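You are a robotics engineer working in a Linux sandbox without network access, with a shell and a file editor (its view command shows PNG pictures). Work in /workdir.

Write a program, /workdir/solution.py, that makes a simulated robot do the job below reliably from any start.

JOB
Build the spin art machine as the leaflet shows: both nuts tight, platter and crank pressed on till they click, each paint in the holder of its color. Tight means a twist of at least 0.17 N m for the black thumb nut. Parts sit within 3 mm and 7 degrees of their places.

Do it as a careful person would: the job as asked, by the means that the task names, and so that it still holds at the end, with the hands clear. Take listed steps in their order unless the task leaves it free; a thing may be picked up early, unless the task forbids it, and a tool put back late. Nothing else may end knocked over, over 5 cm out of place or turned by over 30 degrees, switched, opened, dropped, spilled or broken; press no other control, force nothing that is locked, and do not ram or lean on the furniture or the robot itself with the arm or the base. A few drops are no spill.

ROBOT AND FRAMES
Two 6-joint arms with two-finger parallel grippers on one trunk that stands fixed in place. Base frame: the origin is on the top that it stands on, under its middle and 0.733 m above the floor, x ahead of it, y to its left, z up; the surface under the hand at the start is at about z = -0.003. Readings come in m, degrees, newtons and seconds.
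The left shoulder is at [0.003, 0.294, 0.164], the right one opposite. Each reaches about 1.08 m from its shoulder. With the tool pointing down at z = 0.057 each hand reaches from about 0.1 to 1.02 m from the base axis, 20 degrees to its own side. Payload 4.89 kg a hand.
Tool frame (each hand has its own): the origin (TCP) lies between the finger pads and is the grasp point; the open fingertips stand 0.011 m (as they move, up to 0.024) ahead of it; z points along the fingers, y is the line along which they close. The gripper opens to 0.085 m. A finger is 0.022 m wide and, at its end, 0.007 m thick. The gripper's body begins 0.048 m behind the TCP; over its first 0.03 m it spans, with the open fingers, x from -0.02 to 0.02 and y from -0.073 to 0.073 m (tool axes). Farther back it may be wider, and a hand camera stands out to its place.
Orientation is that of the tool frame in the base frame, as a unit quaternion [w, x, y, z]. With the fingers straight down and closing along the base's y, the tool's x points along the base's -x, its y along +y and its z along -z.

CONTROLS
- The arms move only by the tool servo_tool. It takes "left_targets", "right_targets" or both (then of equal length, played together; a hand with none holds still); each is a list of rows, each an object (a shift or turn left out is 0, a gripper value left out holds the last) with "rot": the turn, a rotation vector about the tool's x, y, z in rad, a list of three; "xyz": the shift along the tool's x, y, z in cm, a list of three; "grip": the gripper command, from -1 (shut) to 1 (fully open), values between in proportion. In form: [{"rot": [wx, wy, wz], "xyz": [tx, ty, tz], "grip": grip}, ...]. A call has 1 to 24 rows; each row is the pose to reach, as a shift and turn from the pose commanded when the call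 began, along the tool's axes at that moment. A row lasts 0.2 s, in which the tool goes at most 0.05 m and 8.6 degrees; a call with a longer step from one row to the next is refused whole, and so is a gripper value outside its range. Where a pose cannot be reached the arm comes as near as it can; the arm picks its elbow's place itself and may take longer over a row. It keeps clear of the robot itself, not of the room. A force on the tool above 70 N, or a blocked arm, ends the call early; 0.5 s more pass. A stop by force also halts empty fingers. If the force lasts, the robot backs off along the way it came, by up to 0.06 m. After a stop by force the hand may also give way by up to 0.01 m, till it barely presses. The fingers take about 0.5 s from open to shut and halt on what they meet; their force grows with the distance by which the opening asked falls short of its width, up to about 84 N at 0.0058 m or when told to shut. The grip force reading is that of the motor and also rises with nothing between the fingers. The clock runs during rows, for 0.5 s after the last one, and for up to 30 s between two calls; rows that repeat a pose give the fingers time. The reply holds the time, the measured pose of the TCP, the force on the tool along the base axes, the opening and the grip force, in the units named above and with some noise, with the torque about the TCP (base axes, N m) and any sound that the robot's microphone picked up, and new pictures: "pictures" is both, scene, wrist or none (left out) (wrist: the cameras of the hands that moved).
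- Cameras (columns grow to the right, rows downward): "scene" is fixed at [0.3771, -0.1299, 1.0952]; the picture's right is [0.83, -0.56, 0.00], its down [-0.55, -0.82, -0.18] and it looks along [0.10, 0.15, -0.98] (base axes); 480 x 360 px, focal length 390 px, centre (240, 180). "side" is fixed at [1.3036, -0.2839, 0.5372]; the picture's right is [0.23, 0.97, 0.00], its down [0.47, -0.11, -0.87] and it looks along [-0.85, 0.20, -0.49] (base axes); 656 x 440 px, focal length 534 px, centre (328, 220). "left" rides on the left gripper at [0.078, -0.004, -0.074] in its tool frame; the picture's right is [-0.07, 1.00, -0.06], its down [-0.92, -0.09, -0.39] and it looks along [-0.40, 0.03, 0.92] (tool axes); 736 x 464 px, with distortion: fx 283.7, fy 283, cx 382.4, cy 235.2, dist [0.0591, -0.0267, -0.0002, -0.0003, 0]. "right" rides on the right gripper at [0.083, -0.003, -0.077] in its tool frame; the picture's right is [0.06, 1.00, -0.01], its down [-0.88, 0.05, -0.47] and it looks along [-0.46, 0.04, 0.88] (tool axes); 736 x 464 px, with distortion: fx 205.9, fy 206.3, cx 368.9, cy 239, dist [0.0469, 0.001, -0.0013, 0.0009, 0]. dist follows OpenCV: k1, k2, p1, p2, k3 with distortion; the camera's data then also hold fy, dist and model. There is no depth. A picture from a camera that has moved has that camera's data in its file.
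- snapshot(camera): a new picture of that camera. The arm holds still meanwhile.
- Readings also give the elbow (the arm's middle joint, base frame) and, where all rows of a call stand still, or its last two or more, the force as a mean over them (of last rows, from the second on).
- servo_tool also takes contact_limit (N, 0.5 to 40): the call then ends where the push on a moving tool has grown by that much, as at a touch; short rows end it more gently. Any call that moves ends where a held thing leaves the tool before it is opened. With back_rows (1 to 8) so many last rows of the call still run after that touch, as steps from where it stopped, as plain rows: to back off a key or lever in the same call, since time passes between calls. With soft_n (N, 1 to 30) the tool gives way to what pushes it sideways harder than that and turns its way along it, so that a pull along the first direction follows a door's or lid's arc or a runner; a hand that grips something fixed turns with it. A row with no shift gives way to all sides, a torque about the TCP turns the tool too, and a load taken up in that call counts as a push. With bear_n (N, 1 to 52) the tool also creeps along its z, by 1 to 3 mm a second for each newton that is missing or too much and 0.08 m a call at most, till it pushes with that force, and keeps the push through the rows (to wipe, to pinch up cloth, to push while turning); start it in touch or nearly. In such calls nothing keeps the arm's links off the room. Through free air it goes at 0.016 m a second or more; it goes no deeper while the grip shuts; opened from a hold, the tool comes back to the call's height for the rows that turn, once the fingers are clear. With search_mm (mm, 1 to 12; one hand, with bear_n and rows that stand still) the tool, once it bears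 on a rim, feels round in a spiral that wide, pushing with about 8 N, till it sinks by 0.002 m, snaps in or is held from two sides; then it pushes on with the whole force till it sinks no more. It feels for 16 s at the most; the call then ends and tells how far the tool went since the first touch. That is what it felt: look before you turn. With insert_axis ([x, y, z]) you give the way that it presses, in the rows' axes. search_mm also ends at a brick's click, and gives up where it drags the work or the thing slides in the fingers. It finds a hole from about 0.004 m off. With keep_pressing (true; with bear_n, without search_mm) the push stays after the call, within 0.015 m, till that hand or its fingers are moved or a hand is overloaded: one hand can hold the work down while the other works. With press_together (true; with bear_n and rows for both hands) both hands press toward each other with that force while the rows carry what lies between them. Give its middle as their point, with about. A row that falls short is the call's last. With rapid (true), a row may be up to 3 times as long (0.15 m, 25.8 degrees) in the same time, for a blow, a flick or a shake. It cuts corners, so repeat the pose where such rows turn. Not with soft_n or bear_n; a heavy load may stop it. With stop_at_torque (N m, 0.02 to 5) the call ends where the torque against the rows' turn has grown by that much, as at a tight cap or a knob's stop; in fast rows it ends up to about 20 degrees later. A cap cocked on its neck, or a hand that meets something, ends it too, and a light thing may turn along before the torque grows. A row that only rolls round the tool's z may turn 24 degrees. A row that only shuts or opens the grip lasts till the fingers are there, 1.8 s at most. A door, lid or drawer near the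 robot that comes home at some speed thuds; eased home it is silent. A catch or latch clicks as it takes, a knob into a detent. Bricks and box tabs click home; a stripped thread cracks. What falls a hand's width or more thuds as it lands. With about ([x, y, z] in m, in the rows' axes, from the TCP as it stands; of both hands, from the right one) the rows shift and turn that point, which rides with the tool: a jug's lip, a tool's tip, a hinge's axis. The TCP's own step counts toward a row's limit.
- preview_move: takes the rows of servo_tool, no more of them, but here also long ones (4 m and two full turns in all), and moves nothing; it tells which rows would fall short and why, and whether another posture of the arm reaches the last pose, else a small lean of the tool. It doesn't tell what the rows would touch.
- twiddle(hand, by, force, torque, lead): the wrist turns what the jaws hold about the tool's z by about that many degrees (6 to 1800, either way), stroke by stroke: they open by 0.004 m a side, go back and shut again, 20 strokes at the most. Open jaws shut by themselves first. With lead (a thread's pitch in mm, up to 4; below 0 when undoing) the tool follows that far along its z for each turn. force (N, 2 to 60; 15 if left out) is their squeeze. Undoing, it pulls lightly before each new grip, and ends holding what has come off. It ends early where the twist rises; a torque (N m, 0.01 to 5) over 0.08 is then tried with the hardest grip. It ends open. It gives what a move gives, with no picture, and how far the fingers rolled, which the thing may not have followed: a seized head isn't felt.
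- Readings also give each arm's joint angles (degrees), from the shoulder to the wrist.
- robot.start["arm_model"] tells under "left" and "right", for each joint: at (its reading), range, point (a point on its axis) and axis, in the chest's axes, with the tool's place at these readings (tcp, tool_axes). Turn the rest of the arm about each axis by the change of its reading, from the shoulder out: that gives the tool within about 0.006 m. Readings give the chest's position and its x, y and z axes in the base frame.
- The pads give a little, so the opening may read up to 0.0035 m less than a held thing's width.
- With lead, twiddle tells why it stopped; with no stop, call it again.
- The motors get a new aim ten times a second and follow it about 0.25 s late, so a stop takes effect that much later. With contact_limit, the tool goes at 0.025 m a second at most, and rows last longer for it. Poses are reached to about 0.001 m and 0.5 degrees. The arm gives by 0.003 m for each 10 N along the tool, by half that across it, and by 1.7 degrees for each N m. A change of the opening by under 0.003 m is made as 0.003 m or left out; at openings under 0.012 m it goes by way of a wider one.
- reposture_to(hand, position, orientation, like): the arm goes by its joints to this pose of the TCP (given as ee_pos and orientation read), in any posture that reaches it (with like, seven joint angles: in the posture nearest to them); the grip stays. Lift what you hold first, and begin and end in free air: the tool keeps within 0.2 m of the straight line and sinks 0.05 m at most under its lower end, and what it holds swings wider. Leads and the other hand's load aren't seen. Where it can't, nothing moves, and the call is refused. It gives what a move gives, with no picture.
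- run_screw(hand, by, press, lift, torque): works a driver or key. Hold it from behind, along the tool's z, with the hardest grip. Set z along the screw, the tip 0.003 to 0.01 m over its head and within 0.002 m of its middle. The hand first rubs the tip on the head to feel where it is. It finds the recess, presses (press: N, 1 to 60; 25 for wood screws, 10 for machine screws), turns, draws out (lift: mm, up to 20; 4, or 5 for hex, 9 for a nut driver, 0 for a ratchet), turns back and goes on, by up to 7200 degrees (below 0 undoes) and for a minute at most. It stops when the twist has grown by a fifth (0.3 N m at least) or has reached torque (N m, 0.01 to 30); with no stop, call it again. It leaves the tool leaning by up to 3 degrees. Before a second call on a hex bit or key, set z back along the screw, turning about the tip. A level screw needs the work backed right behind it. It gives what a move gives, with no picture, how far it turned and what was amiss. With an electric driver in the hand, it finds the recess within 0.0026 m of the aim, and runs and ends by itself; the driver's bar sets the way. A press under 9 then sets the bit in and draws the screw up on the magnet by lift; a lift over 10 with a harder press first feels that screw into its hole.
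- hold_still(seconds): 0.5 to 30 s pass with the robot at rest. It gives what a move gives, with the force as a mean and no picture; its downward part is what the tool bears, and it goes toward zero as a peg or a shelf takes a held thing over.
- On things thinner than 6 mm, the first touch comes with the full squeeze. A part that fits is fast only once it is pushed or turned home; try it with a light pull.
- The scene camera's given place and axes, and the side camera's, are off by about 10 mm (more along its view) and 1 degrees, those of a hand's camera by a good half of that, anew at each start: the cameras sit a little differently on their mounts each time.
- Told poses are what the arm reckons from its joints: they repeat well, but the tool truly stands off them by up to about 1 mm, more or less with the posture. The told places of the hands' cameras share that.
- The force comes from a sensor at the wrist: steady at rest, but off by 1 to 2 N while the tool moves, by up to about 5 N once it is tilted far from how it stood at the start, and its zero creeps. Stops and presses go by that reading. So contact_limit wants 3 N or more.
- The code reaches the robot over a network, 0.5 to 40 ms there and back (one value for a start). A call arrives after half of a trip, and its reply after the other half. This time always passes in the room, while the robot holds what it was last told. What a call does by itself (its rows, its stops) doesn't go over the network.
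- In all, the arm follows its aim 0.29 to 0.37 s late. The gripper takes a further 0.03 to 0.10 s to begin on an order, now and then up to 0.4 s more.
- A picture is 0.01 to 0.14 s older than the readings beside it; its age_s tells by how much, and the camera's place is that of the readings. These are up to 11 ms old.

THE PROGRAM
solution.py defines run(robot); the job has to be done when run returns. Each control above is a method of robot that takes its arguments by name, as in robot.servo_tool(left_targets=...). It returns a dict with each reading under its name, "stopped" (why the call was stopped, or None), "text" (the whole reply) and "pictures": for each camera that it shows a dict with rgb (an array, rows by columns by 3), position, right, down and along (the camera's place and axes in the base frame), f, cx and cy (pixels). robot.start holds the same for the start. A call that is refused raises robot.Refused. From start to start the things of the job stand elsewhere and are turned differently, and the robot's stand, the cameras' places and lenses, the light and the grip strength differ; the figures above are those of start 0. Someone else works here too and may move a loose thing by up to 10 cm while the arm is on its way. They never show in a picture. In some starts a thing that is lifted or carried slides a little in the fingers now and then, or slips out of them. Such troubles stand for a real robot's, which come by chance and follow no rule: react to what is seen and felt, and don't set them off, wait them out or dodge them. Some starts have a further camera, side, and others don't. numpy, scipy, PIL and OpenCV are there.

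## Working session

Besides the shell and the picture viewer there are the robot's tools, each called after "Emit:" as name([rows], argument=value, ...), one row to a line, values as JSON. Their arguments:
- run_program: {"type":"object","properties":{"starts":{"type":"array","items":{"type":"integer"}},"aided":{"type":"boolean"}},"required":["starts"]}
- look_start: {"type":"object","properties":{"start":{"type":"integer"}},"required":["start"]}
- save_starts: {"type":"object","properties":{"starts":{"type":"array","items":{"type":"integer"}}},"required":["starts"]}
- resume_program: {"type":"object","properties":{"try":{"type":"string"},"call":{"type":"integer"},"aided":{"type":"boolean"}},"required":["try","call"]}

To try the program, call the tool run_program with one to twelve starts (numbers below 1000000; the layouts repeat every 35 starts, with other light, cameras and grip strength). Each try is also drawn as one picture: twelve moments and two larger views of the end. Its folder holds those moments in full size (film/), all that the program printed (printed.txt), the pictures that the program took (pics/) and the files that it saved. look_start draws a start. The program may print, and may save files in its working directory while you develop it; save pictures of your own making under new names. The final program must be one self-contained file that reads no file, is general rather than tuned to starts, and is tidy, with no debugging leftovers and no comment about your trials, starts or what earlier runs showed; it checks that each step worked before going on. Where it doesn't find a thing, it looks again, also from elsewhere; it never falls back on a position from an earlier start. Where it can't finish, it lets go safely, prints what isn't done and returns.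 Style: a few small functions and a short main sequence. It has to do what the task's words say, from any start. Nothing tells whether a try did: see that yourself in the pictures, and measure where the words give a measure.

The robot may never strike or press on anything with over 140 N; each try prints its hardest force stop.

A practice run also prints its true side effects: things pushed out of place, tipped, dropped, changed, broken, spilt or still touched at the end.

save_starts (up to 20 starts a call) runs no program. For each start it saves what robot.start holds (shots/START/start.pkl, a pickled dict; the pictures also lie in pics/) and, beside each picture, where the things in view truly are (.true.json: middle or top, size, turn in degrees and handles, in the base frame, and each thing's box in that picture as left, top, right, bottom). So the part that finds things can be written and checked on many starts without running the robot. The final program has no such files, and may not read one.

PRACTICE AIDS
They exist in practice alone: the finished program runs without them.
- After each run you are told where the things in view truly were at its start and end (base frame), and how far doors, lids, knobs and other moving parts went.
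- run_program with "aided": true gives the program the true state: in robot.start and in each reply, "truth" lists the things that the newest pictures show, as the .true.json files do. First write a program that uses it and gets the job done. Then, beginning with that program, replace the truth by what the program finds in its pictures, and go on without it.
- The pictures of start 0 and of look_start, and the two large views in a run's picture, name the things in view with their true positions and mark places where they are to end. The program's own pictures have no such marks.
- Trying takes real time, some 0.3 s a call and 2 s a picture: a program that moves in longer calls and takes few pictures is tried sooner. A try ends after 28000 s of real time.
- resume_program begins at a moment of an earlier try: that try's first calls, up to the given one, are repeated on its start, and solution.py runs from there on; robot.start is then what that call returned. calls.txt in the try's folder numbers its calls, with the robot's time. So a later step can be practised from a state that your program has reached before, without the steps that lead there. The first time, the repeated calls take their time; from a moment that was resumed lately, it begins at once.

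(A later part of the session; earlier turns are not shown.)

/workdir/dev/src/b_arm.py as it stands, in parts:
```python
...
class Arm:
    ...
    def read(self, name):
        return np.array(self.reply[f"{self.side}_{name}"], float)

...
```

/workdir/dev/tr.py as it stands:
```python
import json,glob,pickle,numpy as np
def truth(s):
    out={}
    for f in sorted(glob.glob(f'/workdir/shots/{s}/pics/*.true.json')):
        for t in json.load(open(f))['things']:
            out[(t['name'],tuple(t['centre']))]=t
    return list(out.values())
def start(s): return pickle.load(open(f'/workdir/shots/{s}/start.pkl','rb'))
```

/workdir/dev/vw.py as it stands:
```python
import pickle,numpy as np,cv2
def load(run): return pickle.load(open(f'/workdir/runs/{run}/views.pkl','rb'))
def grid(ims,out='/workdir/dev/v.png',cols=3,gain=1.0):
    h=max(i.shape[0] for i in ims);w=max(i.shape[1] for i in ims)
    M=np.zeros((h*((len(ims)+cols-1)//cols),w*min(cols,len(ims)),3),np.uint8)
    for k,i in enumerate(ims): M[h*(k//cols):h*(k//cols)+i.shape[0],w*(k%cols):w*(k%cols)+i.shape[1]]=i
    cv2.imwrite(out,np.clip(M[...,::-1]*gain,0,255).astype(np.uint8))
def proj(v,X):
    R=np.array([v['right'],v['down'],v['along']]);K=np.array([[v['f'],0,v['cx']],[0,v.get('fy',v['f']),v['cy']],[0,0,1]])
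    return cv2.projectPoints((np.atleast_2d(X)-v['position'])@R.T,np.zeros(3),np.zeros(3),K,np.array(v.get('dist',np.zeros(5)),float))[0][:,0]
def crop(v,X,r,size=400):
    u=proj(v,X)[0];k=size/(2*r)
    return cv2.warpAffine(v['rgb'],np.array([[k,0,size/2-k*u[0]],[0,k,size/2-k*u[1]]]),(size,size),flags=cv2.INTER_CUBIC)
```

Emit:
run_program(starts=[35,36,38,40,41,43,44,45,46,47,58,65], aided=true)

```text
start 35: the program ran to its end; ended at 1195 s after 435 calls; force stops 0; side effects: none; picture: runs/014_start35/film.png
truly, at the start (base frame, m): spin art base middle [0.417, -0.105, 0.042], turned 133.0 degrees; purple gear middle [0.763, -0.341, 0.037], turned -92.0 degrees; green gear middle [0.52, -0.31, 0.024], turned -52.0 degrees; orange gear middle [0.629, -0.384, 0.037], turned -52.0 degrees; gear bridge middle [0.527, -0.003, 0.014], turned 132.0 degrees; splash guard middle [0.174, 0.106, 0.023], turned 100.0 degrees; red paint dropper middle [0.112, 0.186, 0.037], turned -142.0 degrees; yellow paint dropper middle [0.265, -0.12, 0.037], turned 41.0 degrees; blue paint dropper middle [0.269, 0.289, 0.037], turned 160.0 degrees; black thumb nut middle [0.714, -0.12, 0.017], turned 7.0 degrees; black thumb nut middle [0.398, 0.157, 0.017], turned 133.0 degrees; white platter middle [0.176, 0.266, 0.02], turned 119.0 degrees; red crank middle [0.801, -0.281, 0.017], turned 133.0 degrees; spin art leaflet middle [0.266, -0.317, 0.13], turned 128.0 degrees; grey work board middle [0.45, -0.075, 0.003], turned 133.0 degrees
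truly, at the end (base frame, m): spin art base middle [0.362, -0.035, 0.042], turned 131.0 degrees; purple gear middle [0.314, -0.01, 0.052], turned -180.0 degrees; green gear middle [0.348, -0.048, 0.039], turned -38.0 degrees; orange gear middle [0.382, -0.087, 0.052], turned -28.0 degrees; gear bridge middle [0.348, -0.048, 0.059], turned 131.0 degrees; splash guard middle [0.313, -0.01, 0.078], turned -114.0 degrees; red paint dropper middle [0.112, 0.186, 0.037], turned -142.0 degrees; yellow paint dropper middle [0.265, -0.12, 0.037], turned 41.0 degrees; blue paint dropper middle [0.269, 0.289, 0.037], turned 160.0 degrees; black thumb nut middle [0.432, -0.145, 0.071], turned -66.0 degrees; black thumb nut middle [0.263, 0.049, 0.071], turned -157.0 degrees; white platter middle [0.175, 0.267, 0.02], turned 119.0 degrees; red crank middle [0.802, -0.281, 0.017], turned 133.0 degrees
Trying again: the fingers met something on their way to the crank
Trying again: the fingers met something on their way to the crank
Trying again: the fingers met something on their way to the crank
Trying again: the fingers met something on their way to the crank
Trying again: the fingers met something on their way to the crank
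Trying again: the fingers met something on their way to the crank
Trying again: the fingers met something on their way to the crank
Not done: crank, platter, red paint, yellow paint, blue paint.

start 36: the program ran to its end; ended at 1305 s after 561 calls; force stops 0; side effects: none; picture: runs/014_start36/film.png
truly, at the start (base frame, m): spin art base middle [0.513, -0.049, 0.036], turned 89.0 degrees; purple gear middle [0.715, -0.01, 0.032], turned -29.0 degrees; green gear middle [0.418, -0.24, 0.019], turned 26.0 degrees; orange gear middle [0.707, -0.458, 0.032], turned 51.0 degrees; gear bridge middle [0.662, -0.052, 0.009], turned 88.0 degrees; splash guard middle [0.48, 0.222, 0.018], turned 164.0 degrees; red paint dropper middle [0.414, 0.095, 0.032], turned -43.0 degrees; yellow paint dropper middle [0.397, 0.051, 0.032], turned -10.0 degrees; blue paint dropper middle [0.695, 0.287, 0.032], turned -112.0 degrees; black thumb nut middle [0.44, -0.395, 0.012], turned 77.0 degrees; black thumb nut middle [0.459, 0.305, 0.012], turned 98.0 degrees; white platter middle [0.681, 0.353, 0.016], turned -159.0 degrees; red crank middle [0.641, -0.339, 0.012], turned -153.0 degrees; spin art leaflet middle [0.206, -0.103, 0.125], turned 78.0 degrees; grey work board middle [0.558, -0.05, -0.002], turned 89.0 degrees
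truly, at the end (base frame, m): spin art base middle [0.513, -0.049, 0.036], turned 89.0 degrees; purple gear middle [0.496, 0.002, 0.047], turned -89.0 degrees; green gear middle [0.495, -0.048, 0.033], turned 173.0 degrees; orange gear middle [0.494, -0.099, 0.047], turned -56.0 degrees; gear bridge middle [0.495, -0.049, 0.053], turned -92.0 degrees; splash guard middle [0.496, 0.002, 0.072], turned 162.0 degrees; red paint dropper middle [0.56, -0.143, 0.047], turned -165.0 degrees; yellow paint dropper middle [0.561, -0.101, 0.047], turned 48.0 degrees; blue paint dropper middle [0.562, -0.06, 0.047], turned -129.0 degrees; black thumb nut middle [0.492, -0.175, 0.065], turned -86.0 degrees; black thumb nut middle [0.498, 0.079, 0.065], turned -6.0 degrees; white platter middle [0.496, 0.002, 0.079], turned -71.0 degrees; red crank middle [0.494, -0.084, 0.083], turned 89.0 degrees
Trying again: the crank has moved
The spin art machine is built.

start 38: the program ran to its end; ended at 1446 s after 586 calls; force stops 0; side effects: none; picture: runs/014_start38/film.png
truly, at the start (base frame, m): spin art base middle [0.521, -0.057, 0.036], turned 91.0 degrees; purple gear middle [0.338, -0.346, 0.003], turned -172.0 degrees; green gear middle [0.496, -0.294, 0.018], turned -35.0 degrees; orange gear middle [0.467, -0.428, 0.032], turned -134.0 degrees; gear bridge middle [0.671, -0.053, 0.008], turned 90.0 degrees; splash guard middle [0.462, 0.182, 0.018], turned -173.0 degrees; red paint dropper middle [0.557, 0.369, 0.032], turned 70.0 degrees; yellow paint dropper middle [0.462, 0.321, 0.032], turned -121.0 degrees; blue paint dropper middle [0.653, 0.371, 0.032], turned -19.0 degrees; black thumb nut middle [0.737, -0.274, 0.011], turned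 -179.0 degrees; black thumb nut middle [0.702, 0.345, 0.011], turned -122.0 degrees; white platter middle [0.529, 0.304, 0.016], turned 91.0 degrees; red crank middle [0.656, -0.335, 0.011], turned 170.0 degrees; grey work board middle [0.566, -0.056, -0.003], turned 91.0 degrees; spin art leaflet middle [0.268, -0.093, 0.124], turned 88.0 degrees
truly, at the end (base frame, m): spin art base middle [0.521, -0.056, 0.036], turned 91.0 degrees; purple gear middle [0.501, -0.004, 0.048], turned 37.0 degrees; green gear middle [0.502, -0.056, 0.034], turned 138.0 degrees; orange gear middle [0.503, -0.109, 0.048], turned -119.0 degrees; gear bridge middle [0.502, -0.056, 0.054], turned -89.0 degrees; splash guard middle [0.501, -0.003, 0.074], turned -126.0 degrees; red paint dropper middle [0.574, -0.152, 0.048], turned 41.0 degrees; yellow paint dropper middle [0.573, -0.108, 0.048], turned -104.0 degrees; blue paint dropper middle [0.572, -0.064, 0.048], turned -148.0 degrees; black thumb nut middle [0.504, -0.189, 0.067], turned -157.0 degrees; black thumb nut middle [0.5, 0.077, 0.067], turned -131.0 degrees; white platter middle [0.501, -0.004, 0.082], turned -117.0 degrees; red crank middle [0.503, -0.094, 0.086], turned 88.0 degrees
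The spin art machine is built.

start 40: the program ran to its end; ended at 1514 s after 607 calls; force stops 0; side effects: none; picture: runs/014_start40/film.png
truly, at the start (base frame, m): spin art base middle [0.43, -0.066, 0.038], turned 141.0 degrees; purple gear middle [0.529, 0.116, 0.034], turned -15.0 degrees; green gear middle [0.594, -0.346, 0.02], turned -89.0 degrees; orange gear middle [0.785, -0.291, 0.034], turned 146.0 degrees; gear bridge middle [0.525, 0.051, 0.011], turned 140.0 degrees; splash guard middle [0.182, 0.072, 0.02], turned -171.0 degrees; red paint dropper middle [0.064, 0.119, 0.034], turned -75.0 degrees; yellow paint dropper middle [0.303, 0.134, 0.034], turned 141.0 degrees; blue paint dropper middle [0.437, 0.182, 0.034], turned -167.0 degrees; black thumb nut middle [0.59, 0.08, 0.013], turned -106.0 degrees; black thumb nut middle [0.473, 0.155, 0.013], turned -155.0 degrees; white platter middle [0.101, 0.23, 0.015], turned -140.0 degrees; red crank middle [0.648, -0.287, 0.014], turned -21.0 degrees; spin art leaflet middle [0.223, -0.263, 0.127], turned 137.0 degrees; grey work board middle [0.459, -0.031, 0.0], turned 141.0 degrees
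truly, at the end (base frame, m): spin art base middle [0.431, -0.066, 0.038], turned 141.0 degrees; purple gear middle [0.38, -0.048, 0.049], turned -177.0 degrees; green gear middle [0.419, -0.08, 0.035], turned -80.0 degrees; orange gear middle [0.459, -0.112, 0.049], turned 168.0 degrees; gear bridge middle [0.419, -0.08, 0.055], turned 141.0 degrees; splash guard middle [0.38, -0.049, 0.074], turned 46.0 degrees; red paint dropper middle [0.533, -0.086, 0.049], turned 21.0 degrees; yellow paint dropper middle [0.501, -0.06, 0.049], turned 161.0 degrees; blue paint dropper middle [0.468, -0.033, 0.049], turned -161.0 degrees; black thumb nut middle [0.518, -0.16, 0.067], turned 78.0 degrees; black thumb nut middle [0.32, 0.0, 0.067], turned -142.0 degrees; white platter middle [0.38, -0.048, 0.081], turned -18.0 degrees; red crank middle [0.447, -0.102, 0.085], turned 140.0 degrees
Trying again: the second nut has slid in the fingers
Trying again: the second nut has slid in the fingers
Trying again: the second nut has slid in the fingers
The spin art machine is built.

start 41: the program ran to its end; ended at 1061 s after 423 calls; force stops 0; side effects: none; picture: runs/014_start41/film.png
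truly, at the start (base frame, m): spin art base middle [0.493, 0.007, 0.041], turned 90.0 degrees; purple gear middle [0.689, -0.362, 0.036], turned -51.0 degrees; green gear middle [0.451, -0.205, 0.023], turned 40.0 degrees; orange gear middle [0.461, -0.402, 0.036], turned -124.0 degrees; gear bridge middle [0.643, 0.008, 0.013], turned 89.0 degrees; splash guard middle [0.438, 0.237, 0.023], turned 136.0 degrees; red paint dropper middle [0.623, 0.408, 0.036], turned -27.0 degrees; yellow paint dropper middle [0.382, 0.141, 0.036], turned -44.0 degrees; blue paint dropper middle [0.705, 0.112, 0.036], turned -12.0 degrees; black thumb nut middle [0.55, -0.402, 0.016], turned 22.0 degrees; black thumb nut middle [0.696, 0.209, 0.016], turned -49.0 degrees; white platter middle [0.54, 0.458, 0.016], turned 84.0 degrees; red crank middle [0.714, -0.216, 0.011], turned -22.0 degrees; grey work board middle [0.538, 0.008, 0.003], turned 90.0 degrees; spin art leaflet middle [0.226, -0.005, 0.129], turned 91.0 degrees
truly, at the end (base frame, m): spin art base middle [0.494, 0.008, 0.041], turned 90.0 degrees; purple gear middle [0.475, 0.058, 0.051], turned -25.0 degrees; green gear middle [0.475, 0.008, 0.038], turned -5.0 degrees; orange gear middle [0.475, -0.043, 0.051], turned 86.0 degrees; gear bridge middle [0.475, 0.008, 0.058], turned 90.0 degrees; splash guard middle [0.474, 0.058, 0.076], turned 152.0 degrees; red paint dropper middle [0.624, 0.408, 0.036], turned -27.0 degrees; yellow paint dropper middle [0.382, 0.141, 0.036], turned -44.0 degrees; blue paint dropper middle [0.705, 0.112, 0.036], turned -12.0 degrees; black thumb nut middle [0.475, -0.119, 0.07], turned -51.0 degrees; black thumb nut middle [0.475, 0.135, 0.07], turned -21.0 degrees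; white platter middle [0.54, 0.458, 0.016], turned 84.0 degrees; red crank middle [0.715, -0.216, 0.011], turned -23.0 degrees
Trying again: the fingers met something on their way to the crank
Trying again: the fingers met something on their way to the crank
Trying again: the fingers met something on their way to the crank
Trying again: the fingers met something on their way to the crank
Trying again: the fingers met something on their way to the crank
Trying again: the fingers met something on their way to the crank
Trying again: the fingers met something on their way to the crank
Not done: crank, platter, red paint, yellow paint, blue paint.

start 43: the program ran to its end; ended at 1238 s after 559 calls; force stops 0; side effects: none; picture: runs/014_start43/film.png
truly, at the start (base frame, m): spin art base middle [0.53, 0.019, 0.045], turned 96.0 degrees; purple gear middle [0.697, -0.251, 0.04], turned 165.0 degrees; green gear middle [0.436, 0.4, 0.027], turned 13.0 degrees; orange gear middle [0.664, -0.413, 0.029], turned 113.0 degrees; gear bridge middle [0.679, 0.034, 0.016], turned 95.0 degrees; splash guard middle [0.481, 0.255, 0.026], turned 142.0 degrees; red paint dropper middle [0.672, 0.35, 0.04], turned 76.0 degrees; yellow paint dropper middle [0.634, 0.46, 0.04], turned -47.0 degrees; blue paint dropper middle [0.678, 0.388, 0.04], turned 70.0 degrees; black thumb nut middle [0.785, -0.207, 0.007], turned 173.0 degrees; black thumb nut middle [0.578, 0.413, 0.019], turned -109.0 degrees; white platter middle [0.483, -0.209, 0.024], turned 53.0 degrees; red crank middle [0.727, -0.312, 0.02], turned 156.0 degrees; grey work board middle [0.574, 0.024, 0.006], turned 96.0 degrees; spin art leaflet middle [0.249, 0.026, 0.132], turned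 98.0 degrees
truly, at the end (base frame, m): spin art base middle [0.533, 0.018, 0.045], turned 97.0 degrees; purple gear middle [0.508, 0.068, 0.056], turned 179.0 degrees; green gear middle [0.514, 0.016, 0.042], turned -117.0 degrees; orange gear middle [0.52, -0.036, 0.056], turned -82.0 degrees; gear bridge middle [0.514, 0.016, 0.062], turned 97.0 degrees; splash guard middle [0.509, 0.069, 0.082], turned 179.0 degrees; red paint dropper middle [0.594, -0.071, 0.056], turned 158.0 degrees; yellow paint dropper middle [0.589, -0.028, 0.056], turned -8.0 degrees; blue paint dropper middle [0.584, 0.014, 0.056], turned -178.0 degrees; black thumb nut middle [0.529, -0.114, 0.075], turned -74.0 degrees; black thumb nut middle [0.499, 0.147, 0.075], turned -2.0 degrees; white platter middle [0.508, 0.068, 0.089], turned 15.0 degrees; red crank middle [0.519, -0.021, 0.093], turned 96.0 degrees
Trying again: something slipped out of the right hand
Trying again: something slipped out of the left hand
The spin art machine is built.

start 44: the program ran to its end; ended at 1273 s after 553 calls; force stops 0; side effects: none; picture: runs/014_start44/film.png
truly, at the start (base frame, m): spin art base middle [0.517, 0.011, 0.043], turned 89.0 degrees; purple gear middle [0.571, -0.407, 0.039], turned 177.0 degrees; green gear middle [0.482, -0.217, 0.025], turned 0.0 degrees; orange gear middle [0.543, -0.335, 0.039], turned 96.0 degrees; gear bridge middle [0.667, 0.009, 0.015], turned 88.0 degrees; splash guard middle [0.476, 0.249, 0.024], turned -158.0 degrees; red paint dropper middle [0.447, 0.374, 0.039], turned -36.0 degrees; yellow paint dropper middle [0.418, 0.153, 0.039], turned 65.0 degrees; blue paint dropper middle [0.619, 0.388, 0.039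], turned 90.0 degrees; black thumb nut middle [0.747, -0.089, 0.009], turned -82.0 degrees; black thumb nut middle [0.727, 0.377, 0.017], turned -133.0 degrees; white platter middle [0.556, 0.412, 0.022], turned 44.0 degrees; red crank middle [0.728, -0.354, 0.012], turned -129.0 degrees; grey work board middle [0.562, 0.01, 0.004], turned 89.0 degrees; spin art leaflet middle [0.219, 0.064, 0.13], turned 102.0 degrees
truly, at the end (base frame, m): spin art base middle [0.518, 0.01, 0.043], turned 89.0 degrees; purple gear middle [0.499, 0.063, 0.054], turned 126.0 degrees; green gear middle [0.498, 0.01, 0.04], turned -37.0 degrees; orange gear middle [0.498, -0.042, 0.054], turned -40.0 degrees; gear bridge middle [0.499, 0.011, 0.061], turned -90.0 degrees; splash guard middle [0.499, 0.063, 0.08], turned -142.0 degrees; red paint dropper middle [0.567, -0.086, 0.054], turned 158.0 degrees; yellow paint dropper middle [0.568, -0.043, 0.054], turned -86.0 degrees; blue paint dropper middle [0.568, 0.001, 0.054], turned 30.0 degrees; black thumb nut middle [0.497, -0.122, 0.073], turned -46.0 degrees; black thumb nut middle [0.5, 0.143, 0.073], turned 85.0 degrees; white platter middle [0.499, 0.063, 0.088], turned -153.0 degrees; red crank middle [0.498, -0.027, 0.092], turned 90.0 degrees
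The spin art machine is built.

start 45: the program ran to its end; ended at 1359 s after 537 calls; force stops 0; side effects: none; picture: runs/014_start45/film.png
truly, at the start (base frame, m): spin art base middle [0.502, -0.007, 0.037], turned 88.0 degrees; purple gear middle [0.639, -0.311, 0.032], turned -167.0 degrees; green gear middle [0.485, 0.361, 0.018], turned -179.0 degrees; orange gear middle [0.439, -0.426, 0.032], turned -97.0 degrees; gear bridge middle [0.652, -0.011, 0.008], turned 87.0 degrees; splash guard middle [0.673, 0.404, 0.018], turned -86.0 degrees; red paint dropper middle [0.441, 0.188, 0.032], turned 58.0 degrees; yellow paint dropper middle [0.691, 0.307, 0.032], turned -77.0 degrees; blue paint dropper middle [0.443, 0.254, 0.032], turned -53.0 degrees; black thumb nut middle [0.453, -0.198, 0.011], turned -5.0 degrees; black thumb nut middle [0.473, 0.284, 0.011], turned -3.0 degrees; white platter middle [0.429, -0.317, 0.016], turned -18.0 degrees; red crank middle [0.717, -0.386, 0.006], turned 75.0 degrees; grey work board middle [0.547, -0.008, -0.003], turned 88.0 degrees; spin art leaflet middle [0.233, -0.015, 0.123], turned 81.0 degrees
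truly, at the end (base frame, m): spin art base middle [0.501, -0.007, 0.037], turned 88.0 degrees; purple gear middle [0.484, 0.047, 0.048], turned -73.0 degrees; green gear middle [0.481, -0.006, 0.034], turned 38.0 degrees; orange gear middle [0.48, -0.06, 0.048], turned 124.0 degrees; gear bridge middle [0.482, -0.007, 0.055], turned -92.0 degrees; splash guard middle [0.483, 0.047, 0.074], turned -72.0 degrees; red paint dropper middle [0.549, -0.107, 0.048], turned 87.0 degrees; yellow paint dropper middle [0.551, -0.063, 0.048], turned -79.0 degrees; blue paint dropper middle [0.551, -0.019, 0.048], turned 141.0 degrees; black thumb nut middle [0.477, -0.141, 0.067], turned 147.0 degrees; black thumb nut middle [0.486, 0.127, 0.067], turned -166.0 degrees; white platter middle [0.484, 0.047, 0.082], turned -22.0 degrees; red crank middle [0.481, -0.044, 0.086], turned 87.0 degrees
The spin art machine is built.

start 46: the program ran to its end; ended at 1404 s after 566 calls; force stops 0; side effects: spinner leaflet is still touched; picture: runs/014_start46/film.png
truly, at the start (base frame, m): spin art base middle [0.529, -0.008, 0.044], turned 85.0 degrees; purple gear middle [0.653, -0.421, 0.039], turned -121.0 degrees; green gear middle [0.47, -0.249, 0.025], turned 155.0 degrees; orange gear middle [0.447, -0.41, 0.039], turned 86.0 degrees; gear bridge middle [0.679, -0.021, 0.014], turned 84.0 degrees; splash guard middle [0.513, 0.247, 0.024], turned -175.0 degrees; red paint dropper middle [0.55, 0.411, 0.039], turned -164.0 degrees; yellow paint dropper middle [0.749, 0.146, 0.039], turned 113.0 degrees; blue paint dropper middle [0.476, 0.323, 0.039], turned 30.0 degrees; black thumb nut middle [0.65, -0.324, 0.017], turned 163.0 degrees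; black thumb nut middle [0.753, 0.332, 0.017], turned 10.0 degrees; white platter middle [0.655, 0.429, 0.019], turned -140.0 degrees; red crank middle [0.726, -0.244, 0.012], turned -122.0 degrees; grey work board middle [0.574, -0.012, 0.003], turned 85.0 degrees; spin art leaflet middle [0.225, -0.067, 0.13], turned 76.0 degrees
truly, at the end (base frame, m): spin art base middle [0.529, -0.008, 0.044], turned 85.0 degrees; purple gear middle [0.514, 0.048, 0.055], turned -141.0 degrees; green gear middle [0.509, -0.007, 0.041], turned 73.0 degrees; orange gear middle [0.505, -0.061, 0.055], turned -130.0 degrees; gear bridge middle [0.51, -0.007, 0.062], turned -95.0 degrees; splash guard middle [0.514, 0.047, 0.082], turned -150.0 degrees; red paint dropper middle [0.573, -0.112, 0.055], turned 131.0 degrees; yellow paint dropper middle [0.576, -0.067, 0.055], turned 33.0 degrees; blue paint dropper middle [0.58, -0.023, 0.055], turned 54.0 degrees; black thumb nut middle [0.497, -0.143, 0.075], turned -102.0 degrees; black thumb nut middle [0.521, 0.13, 0.075], turned 56.0 degrees; white platter middle [0.514, 0.048, 0.09], turned 43.0 degrees; red crank middle [0.506, -0.045, 0.094], turned 85.0 degrees
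Trying again: the crank has moved
The spin art machine is built.

start 47: the simulator could not run this start; take another

start 58: the program ran to its end; ended at 1494 s after 635 calls; force stops 0; side effects: none; picture: runs/014_start58/film.png
truly, at the start (base frame, m): spin art base middle [0.446, 0.026, 0.035], turned -89.0 degrees; purple gear middle [0.707, 0.044, 0.031], turned 174.0 degrees; green gear middle [0.429, -0.202, 0.017], turned -149.0 degrees; orange gear middle [0.532, -0.423, 0.02], turned 15.0 degrees; gear bridge middle [0.648, 0.031, 0.007], turned 91.0 degrees; splash guard middle [0.447, 0.296, 0.017], turned -99.0 degrees; red paint dropper middle [0.605, 0.38, 0.031], turned 146.0 degrees; yellow paint dropper middle [0.704, 0.148, 0.031], turned 19.0 degrees; blue paint dropper middle [0.618, 0.305, 0.031], turned 92.0 degrees; black thumb nut middle [0.711, -0.289, 0.01], turned -158.0 degrees; black thumb nut middle [0.502, 0.483, -0.002], turned 120.0 degrees; white platter middle [0.686, 0.387, 0.015], turned 58.0 degrees; red crank middle [0.721, -0.131, 0.01], turned 125.0 degrees; grey work board middle [0.543, 0.027, -0.004], turned 92.0 degrees; spin art leaflet middle [0.193, -0.018, 0.123], turned 97.0 degrees
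truly, at the end (base frame, m): spin art base middle [0.446, 0.026, 0.035], turned -89.0 degrees; purple gear middle [0.467, -0.026, 0.046], turned 161.0 degrees; green gear middle [0.466, 0.026, 0.032], turned 62.0 degrees; orange gear middle [0.464, 0.078, 0.046], turned -20.0 degrees; gear bridge middle [0.466, 0.026, 0.053], turned -89.0 degrees; splash guard middle [0.467, -0.026, 0.072], turned 157.0 degrees; red paint dropper middle [0.394, 0.121, 0.046], turned 117.0 degrees; yellow paint dropper middle [0.395, 0.078, 0.046], turned 50.0 degrees; blue paint dropper middle [0.397, 0.035, 0.046], turned 168.0 degrees; black thumb nut middle [0.468, -0.105, 0.065], turned 6.0 degrees; black thumb nut middle [0.463, 0.158, 0.065], turned 150.0 degrees; white platter middle [0.467, -0.026, 0.08], turned 148.0 degrees; red crank middle [0.464, 0.063, 0.084], turned -89.0 degrees
Trying again: something slipped out of the right hand
Trying again: something slipped out of the left hand
Trying again: the crank has moved
Trying again: the crank has slid in the fingers
Trying again: the crank has slid in the fingers
The spin art machine is built.

start 65: the program ran to its end; ended at 1280 s after 457 calls; force stops 0; side effects: none; picture: runs/014_start65/film.png
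truly, at the start (base frame, m): spin art base middle [0.465, -0.108, 0.042], turned 136.0 degrees; purple gear middle [0.844, -0.184, 0.038], turned 141.0 degrees; green gear middle [0.193, 0.227, 0.024], turned 62.0 degrees; orange gear middle [0.762, -0.393, 0.038], turned 139.0 degrees; gear bridge middle [0.569, 0.0, 0.014], turned 135.0 degrees; splash guard middle [0.25, 0.045, 0.023], turned 2.0 degrees; red paint dropper middle [0.296, 0.255, 0.038], turned -54.0 degrees; yellow paint dropper middle [0.148, 0.101, 0.038], turned 134.0 degrees; blue paint dropper middle [0.376, 0.265, 0.038], turned -89.0 degrees; black thumb nut middle [0.867, -0.268, 0.017], turned 109.0 degrees; black thumb nut middle [0.243, 0.296, 0.007], turned -67.0 degrees; white platter middle [0.598, -0.346, 0.022], turned -150.0 degrees; red crank middle [0.84, -0.332, 0.015], turned 136.0 degrees; spin art leaflet middle [0.275, -0.326, 0.13], turned 133.0 degrees; grey work board middle [0.496, -0.076, 0.003], turned 136.0 degrees
truly, at the end (base frame, m): spin art base middle [0.463, -0.112, 0.042], turned 138.0 degrees; purple gear middle [0.412, -0.092, 0.053], turned 45.0 degrees; green gear middle [0.451, -0.126, 0.039], turned -173.0 degrees; orange gear middle [0.489, -0.161, 0.053], turned -18.0 degrees; gear bridge middle [0.451, -0.126, 0.059], turned -42.0 degrees; splash guard middle [0.412, -0.093, 0.078], turned -174.0 degrees; red paint dropper middle [0.297, 0.255, 0.038], turned -54.0 degrees; yellow paint dropper middle [0.148, 0.101, 0.038], turned 134.0 degrees; blue paint dropper middle [0.376, 0.265, 0.038], turned -89.0 degrees; black thumb nut middle [0.546, -0.212, 0.071], turned 13.0 degrees; black thumb nut middle [0.355, -0.04, 0.071], turned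 152.0 degrees; white platter middle [0.599, -0.346, 0.022], turned -150.0 degrees; red crank middle [0.841, -0.332, 0.015], turned 137.0 degrees
Trying again: something slipped out of the left hand
Trying again: the first nut has moved
Trying again: the leaflet is out of reach
Trying again: the leaflet is out of reach
Trying again: the leaflet is out of reach
Trying again: the leaflet is out of reach
Trying again: the leaflet is out of reach
Trying again: the leaflet is out of reach
Trying again: the leaflet is out of reach
Not done: crank, platter, red paint, yellow paint, blue paint.
```

```bash
cd /workdir/dev; for s in 35 41; do W=170 bash lg 014 $s "===== crank" 9 "inspect\|   T "; done; grep "refound\|T spin art base" ../runs/014_start35/log.txt | head; echo; W=170 bash lg 014 65 "===== crank" 10 "inspect\|   T "; grep -n "slide leaflet\|make room\|T spin art leaflet\| board " ../runs/014_start{65,46,36,44,35,40}/log.txt | grep -v "T grey" | sed 's/  */ /g; s/.*start//' | cut -c1-150 | head -70
```

```text
 343 1000 ===== crank
 350 1010 seek crank [ 0.788 -0.27 ] 0.60 (array([ 0.7947, -0.2812, 0.0167]), 91)
 350 1010 grasp crank at [ 0.8006 -0.3027 0.0169] tilt 91 left cost 50.1 pitch 62 tooltilt 41 gripz 10 crowd 8.4 leaf 0
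 352 1017 before grasp 0.55 [-0.9 -0.7 0. ] [o053]
 353 1020 TROUBLE the fingers met something on their way to the crank
 362 1032 seek crank [ 0.788 -0.27 ] 0.64 (array([ 0.7949, -0.2811, 0.0171]), 91)
 362 1032 grasp crank at [ 0.8007 -0.3026 0.0173] tilt 91 left cost 48.7 pitch 62 tooltilt 41 gripz 10 crowd 7.9 leaf 0
 365 1044 before grasp 0.54 [-0.4 0.3 0. ] [o054]
 366 1047 TROUBLE the fingers met something on their way to the crank
 330 877 ===== crank
 338 893 seek crank [ 0.712 -0.202] 0.65 (array([ 0.719 , -0.2152, 0.01 ]), 93)
 338 893 grasp crank at [ 0.7093 -0.196 0.0164] tilt 93 right cost 31.2 pitch 62 tooltilt 31 gripz 10 crowd 4.4 leaf 0
 341 903 before grasp 0.58 [0.7 1.3 0. ] [o052]
 342 906 TROUBLE the fingers met something on their way to the crank
 351 917 seek crank [ 0.712 -0.202] 0.64 (array([ 0.719 , -0.2151, 0.01 ]), 93)
 351 917 grasp crank at [ 0.7093 -0.1959 0.0165] tilt 93 right cost 31.4 pitch 62 tooltilt 31 gripz 10 crowd 4.5 leaf 0
 354 928 before grasp 0.58 [0.5 0.9 0. ] [o053]
 355 930 TROUBLE the fingers met something on their way to the crank
   1    2         T spin art base (0.417, -0.105, 0.042) 0 133.0
 162  313         T spin art base (0.363, -0.036, 0.042) 0 131.0
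 164  315         T spin art base (0.362, -0.036, 0.042) 0 131.0
 172  324   base refound [-54.6  70.5  -1.1] 1.6 deg sup 0.55 [o017]
 233  454         T spin art base (0.362, -0.035, 0.042) 0 131.0
 282  721         T spin art base (0.361, -0.036, 0.042) 0 131.0

 392 1103 ===== crank
 399 1113 seek crank [ 0.828 -0.322] 0.63 (array([ 0.8346, -0.3324, 0.0148]), 90)
 399 1113 grasp crank at [ 0.8412 -0.354 0.0142] tilt 90 right cost 73.5 pitch 62 tooltilt 32 gripz 10 crowd 2.8 leaf 55
 399 1113 grasp crank at [ 0.8412 -0.354 0.0142] tilt 90 right cost 28.9 pitch 62 tooltilt 32 gripz 10 crowd 2.8 leaf 55
 399 1113 make room cost 48.5
 399 1113 slide leaflet right cost 43.0 [-0.77 0.21 -0.64 0.22] by [ 0.08 -0.08 0. ] 6
 399 1113 TROUBLE the leaflet is out of reach
 408 1142 seek crank [ 0.828 -0.322] 0.61 (array([ 0.8346, -0.3324, 0.0147]), 90)
 408 1142 grasp crank at [ 0.8411 -0.3539 0.014 ] tilt 90 right cost 72.9 pitch 62 tooltilt 31 gripz 15 crowd 2.6 leaf 55
 408 1142 grasp crank at [ 0.8411 -0.3539 0.014 ] tilt 90 right cost 28.6 pitch 62 tooltilt 31 gripz 15 crowd 2.6 leaf 55
65/log.txt:14: 1 2 T spin art leaflet (0.275, -0.326, 0.13) 0 133.0
65/log.txt:17: 22 35 T cream work board (0.341, -0.279, -0.197) 0 137.0
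65/log.txt:32: 90 125 board [ 0.494 -0.0779 0.0093] 136.1 leaflet [ 0.276 -0.325] 133.0
65/log.txt:313: 399 1113 make room cost 48.5
65/log.txt:314: 399 1113 slide leaflet right cost 43.0 [-0.77 0.21 -0.64 0.22] by [ 0.08 -0.08 0. ] 6
65/log.txt:321: 408 1142 make room cost 48.7
65/log.txt:322: 408 1142 slide leaflet right cost 43.4 [-0.77 0.21 -0.64 0.22] by [ 0.08 -0.08 0. ] 6
65/log.txt:329: 417 1165 make room cost 48.4
65/log.txt:330: 417 1165 slide leaflet right cost 43.4 [-0.77 0.21 -0.64 0.22] by [ 0.08 -0.08 0. ] 6
65/log.txt:337: 426 1188 make room cost 48.6
65/log.txt:338: 426 1188 slide leaflet right cost 43.2 [-0.77 0.21 -0.64 0.22] by [ 0.08 -0.08 0. ] 6
65/log.txt:345: 435 1211 make room cost 48.5
65/log.txt:346: 435 1211 slide leaflet right cost 43.5 [-0.77 0.21 -0.64 0.22] by [ 0.08 -0.08 0. ] 6
65/log.txt:353: 444 1233 make room cost 48.6
65/log.txt:354: 444 1233 slide leaflet right cost 43.4 [-0.77 0.21 -0.64 0.22] by [ 0.08 -0.08 0. ] 6
65/log.txt:361: 453 1256 make room cost 48.5
65/log.txt:362: 453 1256 slide leaflet right cost 43.7 [-0.77 0.21 -0.64 0.22] by [ 0.08 -0.08 0. ] 6
46/log.txt:14: 1 2 T spin art leaflet (0.225, -0.067, 0.13) 0 76.0
46/log.txt:17: 22 35 T cream work board (0.307, -0.014, -0.197) 0 87.0
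46/log.txt:32: 90 128 board [ 0.5746 -0.0134 0.0098] 85.2 leaflet [ 0.226 -0.067] 76.0
46/log.txt:57: 98 170 make room cost 3.2
46/log.txt:58: 98 170 slide leaflet right cost 13.3 [-0.77 0.21 -0.64 0.09] by [0.01 0.03 0. ] 0
46/log.txt:59: 99 187 T spin art leaflet (0.228, -0.068, 0.13) 0 77.0
46/log.txt:60: 105 208 T spin art leaflet (0.229, -0.068, 0.132) 1 76.0
46/log.txt:62: 107 212 T spin art leaflet (0.236, -0.037, 0.132) 1 75.0
46/log.txt:64: 108 214 T spin art leaflet (0.233, -0.036, 0.13) 0 75.0
46/log.txt:73: 127 251 T spin art leaflet (0.258, -0.054, 0.13) 0 79.0
46/log.txt:439: 554 1363 slide leaflet right cost 12.9 [-0.77 0.21 -0.64 0.09] by [-0.01 -0.03 0. ] 0
46/log.txt:440: 557 1380 T spin art leaflet (0.242, -0.048, 0.13) 0 84.0
46/log.txt:441: 559 1385 T spin art leaflet (0.249, -0.05, 0.13) 0 80.0
46/log.txt:443: 561 1388 T spin art leaflet (0.229, -0.074, 0.132) 1 77.0
46/log.txt:445: 562 1390 T spin art leaflet (0.227, -0.073, 0.13) 0 77.0
36/log.txt:14: 1 2 T spin art leaflet (0.206, -0.103, 0.125) 0 78.0
36/log.txt:25: 67 96 T spin art leaflet (0.207, -0.104, 0.125) 0 78.0
36/log.txt:32: 90 127 board [ 0.557 -0.0499 0.0047] 88.2 leaflet [ 0.208 -0.103] 78.0
36/log.txt:75: 107 195 T blue work board (0.293, -0.081, -0.287) 0 89.0
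36/log.txt:116: 156 286 make room cost 7.2
36/log.txt:117: 156 286 slide leaflet left cost 13.5 [ 0. 0.2 -1. 0.3] by [0.04 0.06 0. ] 0
36/log.txt:118: 162 320 T spin art leaflet (0.211, -0.104, 0.126) 1 78.0
36/log.txt:120: 164 325 T spin art leaflet (0.243, -0.05, 0.127) 1 77.0
36/log.txt:121: 165 327 T spin art leaflet (0.251, -0.043, 0.127) 1 78.0
36/log.txt:123: 166 328 T spin art leaflet (0.249, -0.042, 0.125) 0 77.0
36/log.txt:133: 182 364 T spin art leaflet (0.259, -0.041, 0.125) 0 79.0
36/log.txt:296: 385 1010 T spin art leaflet (0.263, -0.042, 0.125) 0 81.0
36/log.txt:298: 386 1011 T spin art leaflet (0.264, -0.042, 0.125) 0 81.0
36/log.txt:300: 387 1015 T spin art leaflet (0.264, -0.043, 0.125) 0 81.0
36/log.txt:303: 389 1018 T spin art leaflet (0.266, -0.043, 0.125) 0 81.0
36/log.txt:432: 549 1275 slide leaflet left cost 13.6 [-0.17 0.2 -0.98 0.3 ] by [-0.04 -0.06 0. ] 0
36/log.txt:434: 556 1294 T spin art leaflet (0.219, -0.096, 0.125) 0 78.0
36/log.txt:435: 557 1296 T spin art leaflet (0.214, -0.103, 0.125) 0 78.0
36/log.txt:437: 558 1297 T spin art leaflet (0.213, -0.103, 0.125) 0 78.0
44/log.txt:15: 2 4 T spin art leaflet (0.219, 0.064, 0.13) 0 102.0
44/log.txt:17: 22 35 T cream work board (0.305, -0.018, -0.196) 0 90.0
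44/log.txt:23: 47 70 T spin art leaflet (0.221, 0.064, 0.13) 0 102.0
44/log.txt:33: 89 122 board [0.5634 0.0116 0.0102] 89.2 leaflet [0.221 0.065] 102.0
44/log.txt:72: 105 186 T spin art leaflet (0.222, 0.064, 0.13) 0 101.0
44/log.txt:229: 276 622 make room cost 4.0
44/log.txt:230: 276 622 slide leaflet right cost 13.7 [ 0. -0.2 -1. 0.3] by [ 0. -0.04 0. ] 0
44/log.txt:231: 281 653 T spin art leaflet (0.226, 0.064, 0.131) 1 102.0
44/log.txt:233: 283 657 T spin art leaflet (0.226, 0.025, 0.131) 1 102.0
44/log.txt:235: 284 658 T spin art leaflet (0.225, 0.025, 0.13) 0 102.0
44/log.txt:244: 299 694 T spin art leaflet (0.229, 0.022, 0.13) 0 102.0
44/log.txt:452: 542 1244 slide leaflet right cost 13.7 [ 0. -0.2 -1. 0.3] by [0. 0.04 0. ] 0
44/log.txt:453: 547 1260 T spin art leaflet (0.229, 0.022, 0.131) 0 102.0
44/log.txt:455: 549 1264 T spin art leaflet (0.227, 0.063, 0.131) 1 102.0
44/log.txt:457: 550 1266 T spin art leaflet (0.227, 0.063, 0.13) 0 102.0
35/log.txt:14: 1 2 T spin art leaflet (0.266, -0.317, 0.13) 0 128.0
35/log.txt:31: 90 133 board [ 0.4474 -0.0738 0.0097] 132.6 leaflet [ 0.266 -0.317] 128.0
40/log.txt:14: 1 2 T spin art leaflet (0.223, -0.263, 0.127) 0 137.0
40/log.txt:31: 90 129 board [ 0.4587 -0.0287 0.0063] 141.1 leaflet [ 0.224 -0.261] 137.0
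```

```bash
cd /workdir/dev; ls ../runs/014_start46/film | tail -5; tail -32 ../runs/014_start46/log.txt | grep -v "T .*\(gear\|paint\|nut\)" | cut -c1-150; tail -8 ../runs/014_start46/calls.txt; python - <<'E'
st=eval(open('/workdir/runs/014_start46/state90.txt').read())
import numpy as np
for a in st['arms']: print(np.round(a[2],3))
E
sed -n 55,76p ../runs/014_start46/log.txt | cut -c1-150; cat off.py plan.py | head -60
```

```text
07_577s.png
08_907s.png
09_1059s.png
10_1239s.png
11_1404s.png
 527 1322   base moved [-0.3 -0.1  0. ] 0.01 deg sup 0.71 [o083]
 527 1322   confirm 0.60 [ 0.3 -0.1  0.3] [o084]
 527 1322 ===== blue paint
 527 1322 inspect [0.476 0.323 0.01 ] left cost 4 dist 0.11 [-0. -0. -1.]
 534 1332   seek blue paint [0.476 0.322] 0.64 (array([0.4765, 0.3231, 0.0392]), 0)
 534 1332 grasp blue paint at [0.4765 0.3231 0.0094] tilt 0 left cost 5.2 pitch 0 tooltilt 0 gripz 18 crowd 0.0 leaf 0
 536 1334   before grasp 0.58 [-0.1  0.1  0. ] [o085]
 538 1339   gap 23.7 of 23.6 17.3 [-0.1 -0.3 -1.4]
 543 1347   base moved [ 0.3  0.2 -0. ] 0.05 deg sup 0.72 [o086]
 543 1347   load 0.51 gap 23.7 17.1 [o087]
 545 1348   load 0.47 gap 23.7 18.0 [o088]
 545 1348   slid? 0.53 [-1.8  0.2  0.9] aside 2.1 tip 1.1
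 545 1348   base moved [ 0.1 -0.   0. ] 0.01 deg sup 0.69 [o089]
 547 1354   lowered to 0.9 [-0.7 -0.3  3.9] off [0.5 0. ]
 549 1357 inspect [ 0.581 -0.023  0.056] left cost 7 dist 0.13 [-0. -0. -1.]
 554 1363   base moved [-0.  -0.3  0.3] 0.16 deg sup 0.73 [o090]
 554 1363   confirm 0.57 [0.2 0.2 0.1] [o091]
 554 1363 slide leaflet right cost 12.9 [-0.77  0.21 -0.64  0.09] by [-0.01 -0.03  0.  ] 0
 557 1380         T spin art leaflet (0.242, -0.048, 0.13) 0 84.0
 559 1385         T spin art leaflet (0.249, -0.05, 0.13) 0 80.0
 560 1385   gap 4.1 [1.  2.6 0. ] [o092]
 561 1388         T spin art leaflet (0.229, -0.074, 0.132) 1 77.0
 561 1388   gap 3.2 [0.5 3.6 1.1] None
 562 1390         T spin art leaflet (0.227, -0.073, 0.13) 0 77.0
559 1384.7 s servo_tool
560 1384.7 s snapshot
561 1388.0 s servo_tool
562 1389.5 s servo_tool
563 1391.5 s servo_tool
564 1394.5 s servo_tool
565 1399.6 s servo_tool
566 1404.3 s servo_tool
[[-0.906 -0.423  0.     0.361]
 [-0.423  0.906  0.     0.413]
 [ 0.     0.    -1.     0.554]
 [ 0.     0.     0.     1.   ]]
[[-0.985  0.174  0.     0.349]
 [ 0.174  0.985  0.    -0.335]
 [ 0.     0.    -1.     0.554]
 [ 0.     0.     0.     1.   ]]
  98  170 grasp purple gear at [ 0.6527 -0.4221  0.0096] tilt 0 right cost 27.6 pitch -12 tooltilt 12 gripz 28 crowd 0.0 leaf 25
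  98  170 grasp purple gear at [ 0.6527 -0.4221  0.0096] tilt 0 right cost 6.8 pitch 0 tooltilt 0 gripz 28 crowd 0.0 leaf 29
  98  170 make room cost 3.2
  98  170 slide leaflet right cost 13.3 [-0.77  0.21 -0.64  0.09] by [0.01 0.03 0.  ] 0
  99  187         T spin art leaflet (0.228, -0.068, 0.13) 0 77.0
 105  208         T spin art leaflet (0.229, -0.068, 0.132) 1 76.0
 106  208   gap 3.2 [0.5 3.1 1.7] [o001]
 107  212         T spin art leaflet (0.236, -0.037, 0.132) 1 75.0
 107  212   gap 3.2 [-0.9 -0.6  2.6] None
 108  214         T spin art leaflet (0.233, -0.036, 0.13) 0 75.0
 109  215 inspect [ 0.652 -0.423  0.01 ] right cost 6 dist 0.11 [-0. -0. -1.]
 119  232   seek purple gear [ 0.652 -0.422] 0.59 (array([ 0.651 , -0.4221,  0.0388]), 0)
 119  232 grasp purple gear at [ 0.6519 -0.4215  0.009 ] tilt 0 right cost 6.8 pitch 0 tooltilt 0 gripz 28 crowd 0.0 leaf 0
 122  239   before grasp 0.59 [0.1 0.3 0. ] [o002]
 124  244   gap 18.1 of 17.5 30.0 [-0.1 -0.1  0.7]
 125  245         T purple gear (0.653, -0.421, 0.068) 0 -121.0
 126  247         T purple gear (0.653, -0.421, 0.119) 0 -121.0
 127  251         T purple gear (0.513, 0.048, 0.118) 0 -77.0
 127  251         T spin art leaflet (0.258, -0.054, 0.13) 0 79.0
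 128  252         T purple gear (0.514, 0.047, 0.105) 0 -77.0
 129  252   base moved [ 0.2  0.3 -0.2] 0.05 deg sup 0.74 [o003]
 129  252   load 0.47 gap 18.1 29.8 [o004]
import glob,time,pickle,sys
from vw import load,grid
import tr
DBG=[];log=lambda *a,**k:DBG.append(" ".join(map(str,a)))
for f in sorted(glob.glob('/workdir/dev/src/*.py')): exec(compile(open(f).read(),f,'exec'))
RUNS={int(r.split('start')[1]):r.split('/')[-1] for r in glob.glob('/workdir/runs/009_*')+glob.glob('/workdir/runs/010_*')}
def data(n):
    class R: start=tr.start(n)
    D,T=load(RUNS[n]);arms={s:Arm(R,s) for s in('left','right')};V=[]
    try:
        for s,m in pickle.load(open('/workdir/dev/cal/%d.pkl'%n,'rb'))['mount'].items(): arms[s].mount=m*USECAL
    except FileNotFoundError: pass
    for d in D:
        if d['side']!='scene':
            v=View(d,arms[d['side']],d['tool'],d['gap']);v.tag=d['tag'];v.rgb=d['rgb'];v.tool=d['tool'];V.append(v)
    return V,T,arms
USECAL=1
def draw(v,bodies,at=None,r=None,size=300,gain=1.4):
    if at is None: k=1;o=np.zeros(2);sz=(736,464)
    else:
        r=r*v.focal[0]/norm(v.eye-at);k=size/2/r;o=size/2-k*v.project(np.array(at));sz=(size,size)
    im=cv2.warpAffine(np.clip(v.rgb*gain,0,255).astype('u1'),np.array([[k,0,o[0]],[0,k,o[1]]]),sz,flags=cv2.INTER_CUBIC)
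    for b in bodies:
        W=b.to_world(b.edges(v.eye)[0]);W=W[~b.hides(W,v.eye)]
        for u in v.project(W)*k+o: cv2.circle(im,(int(u[0]*4),int(u[1]*4)),4,(255,0,255) if 'purple' not in b.name and 'red' not in b.name else (0,255,0),-1,shift=2)
    return im
def setup(n):
    V,T,arms=data(n);C=pickle.load(open('/workdir/dev/cal/%d.pkl'%n,'rb'));g=lambda k:[t for t in T if k in t['name']][0]
    base=Body('base',BASE,*C['base']['left']);z=base.point(z=-15.7)[2]
    board=Body('board',BOARD,pose([*g('board')['centre'][:2],z])@turn(Z,g('board')['yaw']))
    for a in arms.values():
        pts=board.to_world(at_height(np.random.RandomState(0).uniform(-1,1,(400,2))*(400,150),0))
        a.grey=np.median(np.concatenate([sample(v.image,v.project(pts))[v.without([base]).shows(pts)] for v in V if v.arm is a and v.tag in('high','survey')]),0)
    return V,T,arms,base,board,C
exec(open('off.py').read())
def bench(n):
    class R: start=tr.start(n)
    B=Bench(R);B.base,B.board,B.leaflet,B.loose,rests=pickle.load(open('cal/bench%d.pkl'%n,'rb'))
    for a,r in zip(B.arms,rests): a.rest=r
    return B
def topview(B,poses=(),k=380):
    im=np.full((480,520,3),255,'u1');px=lambda p:(int(260-p[1]*k),int(420-p[0]*k))
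    for b in [B.board]+B.things()+[o for o in B.obstacles(B.arms[0]) if o.name in('trunk',"leaflet's prop")]:
        for p in b.points(): cv2.circle(im,px(p),1,(0,0,0) if 'leaf' not in b.name else (int(p[2]*900),0,255-int(p[2]*900)),-1)
    for arm,tool in poses:
        L=arm.links(tool)
        if L is None: continue
        for p,r in list(zip(L,LINK_RADII))[::3]: cv2.circle(im,px(p),int(r*k),(255,0,0) if B.leaflet.distance(p)<r else (0,160,0))
        for p in hand_model(tool,.03).points(14): cv2.circle(im,px(p),0,(0,100,200))
    return im
```

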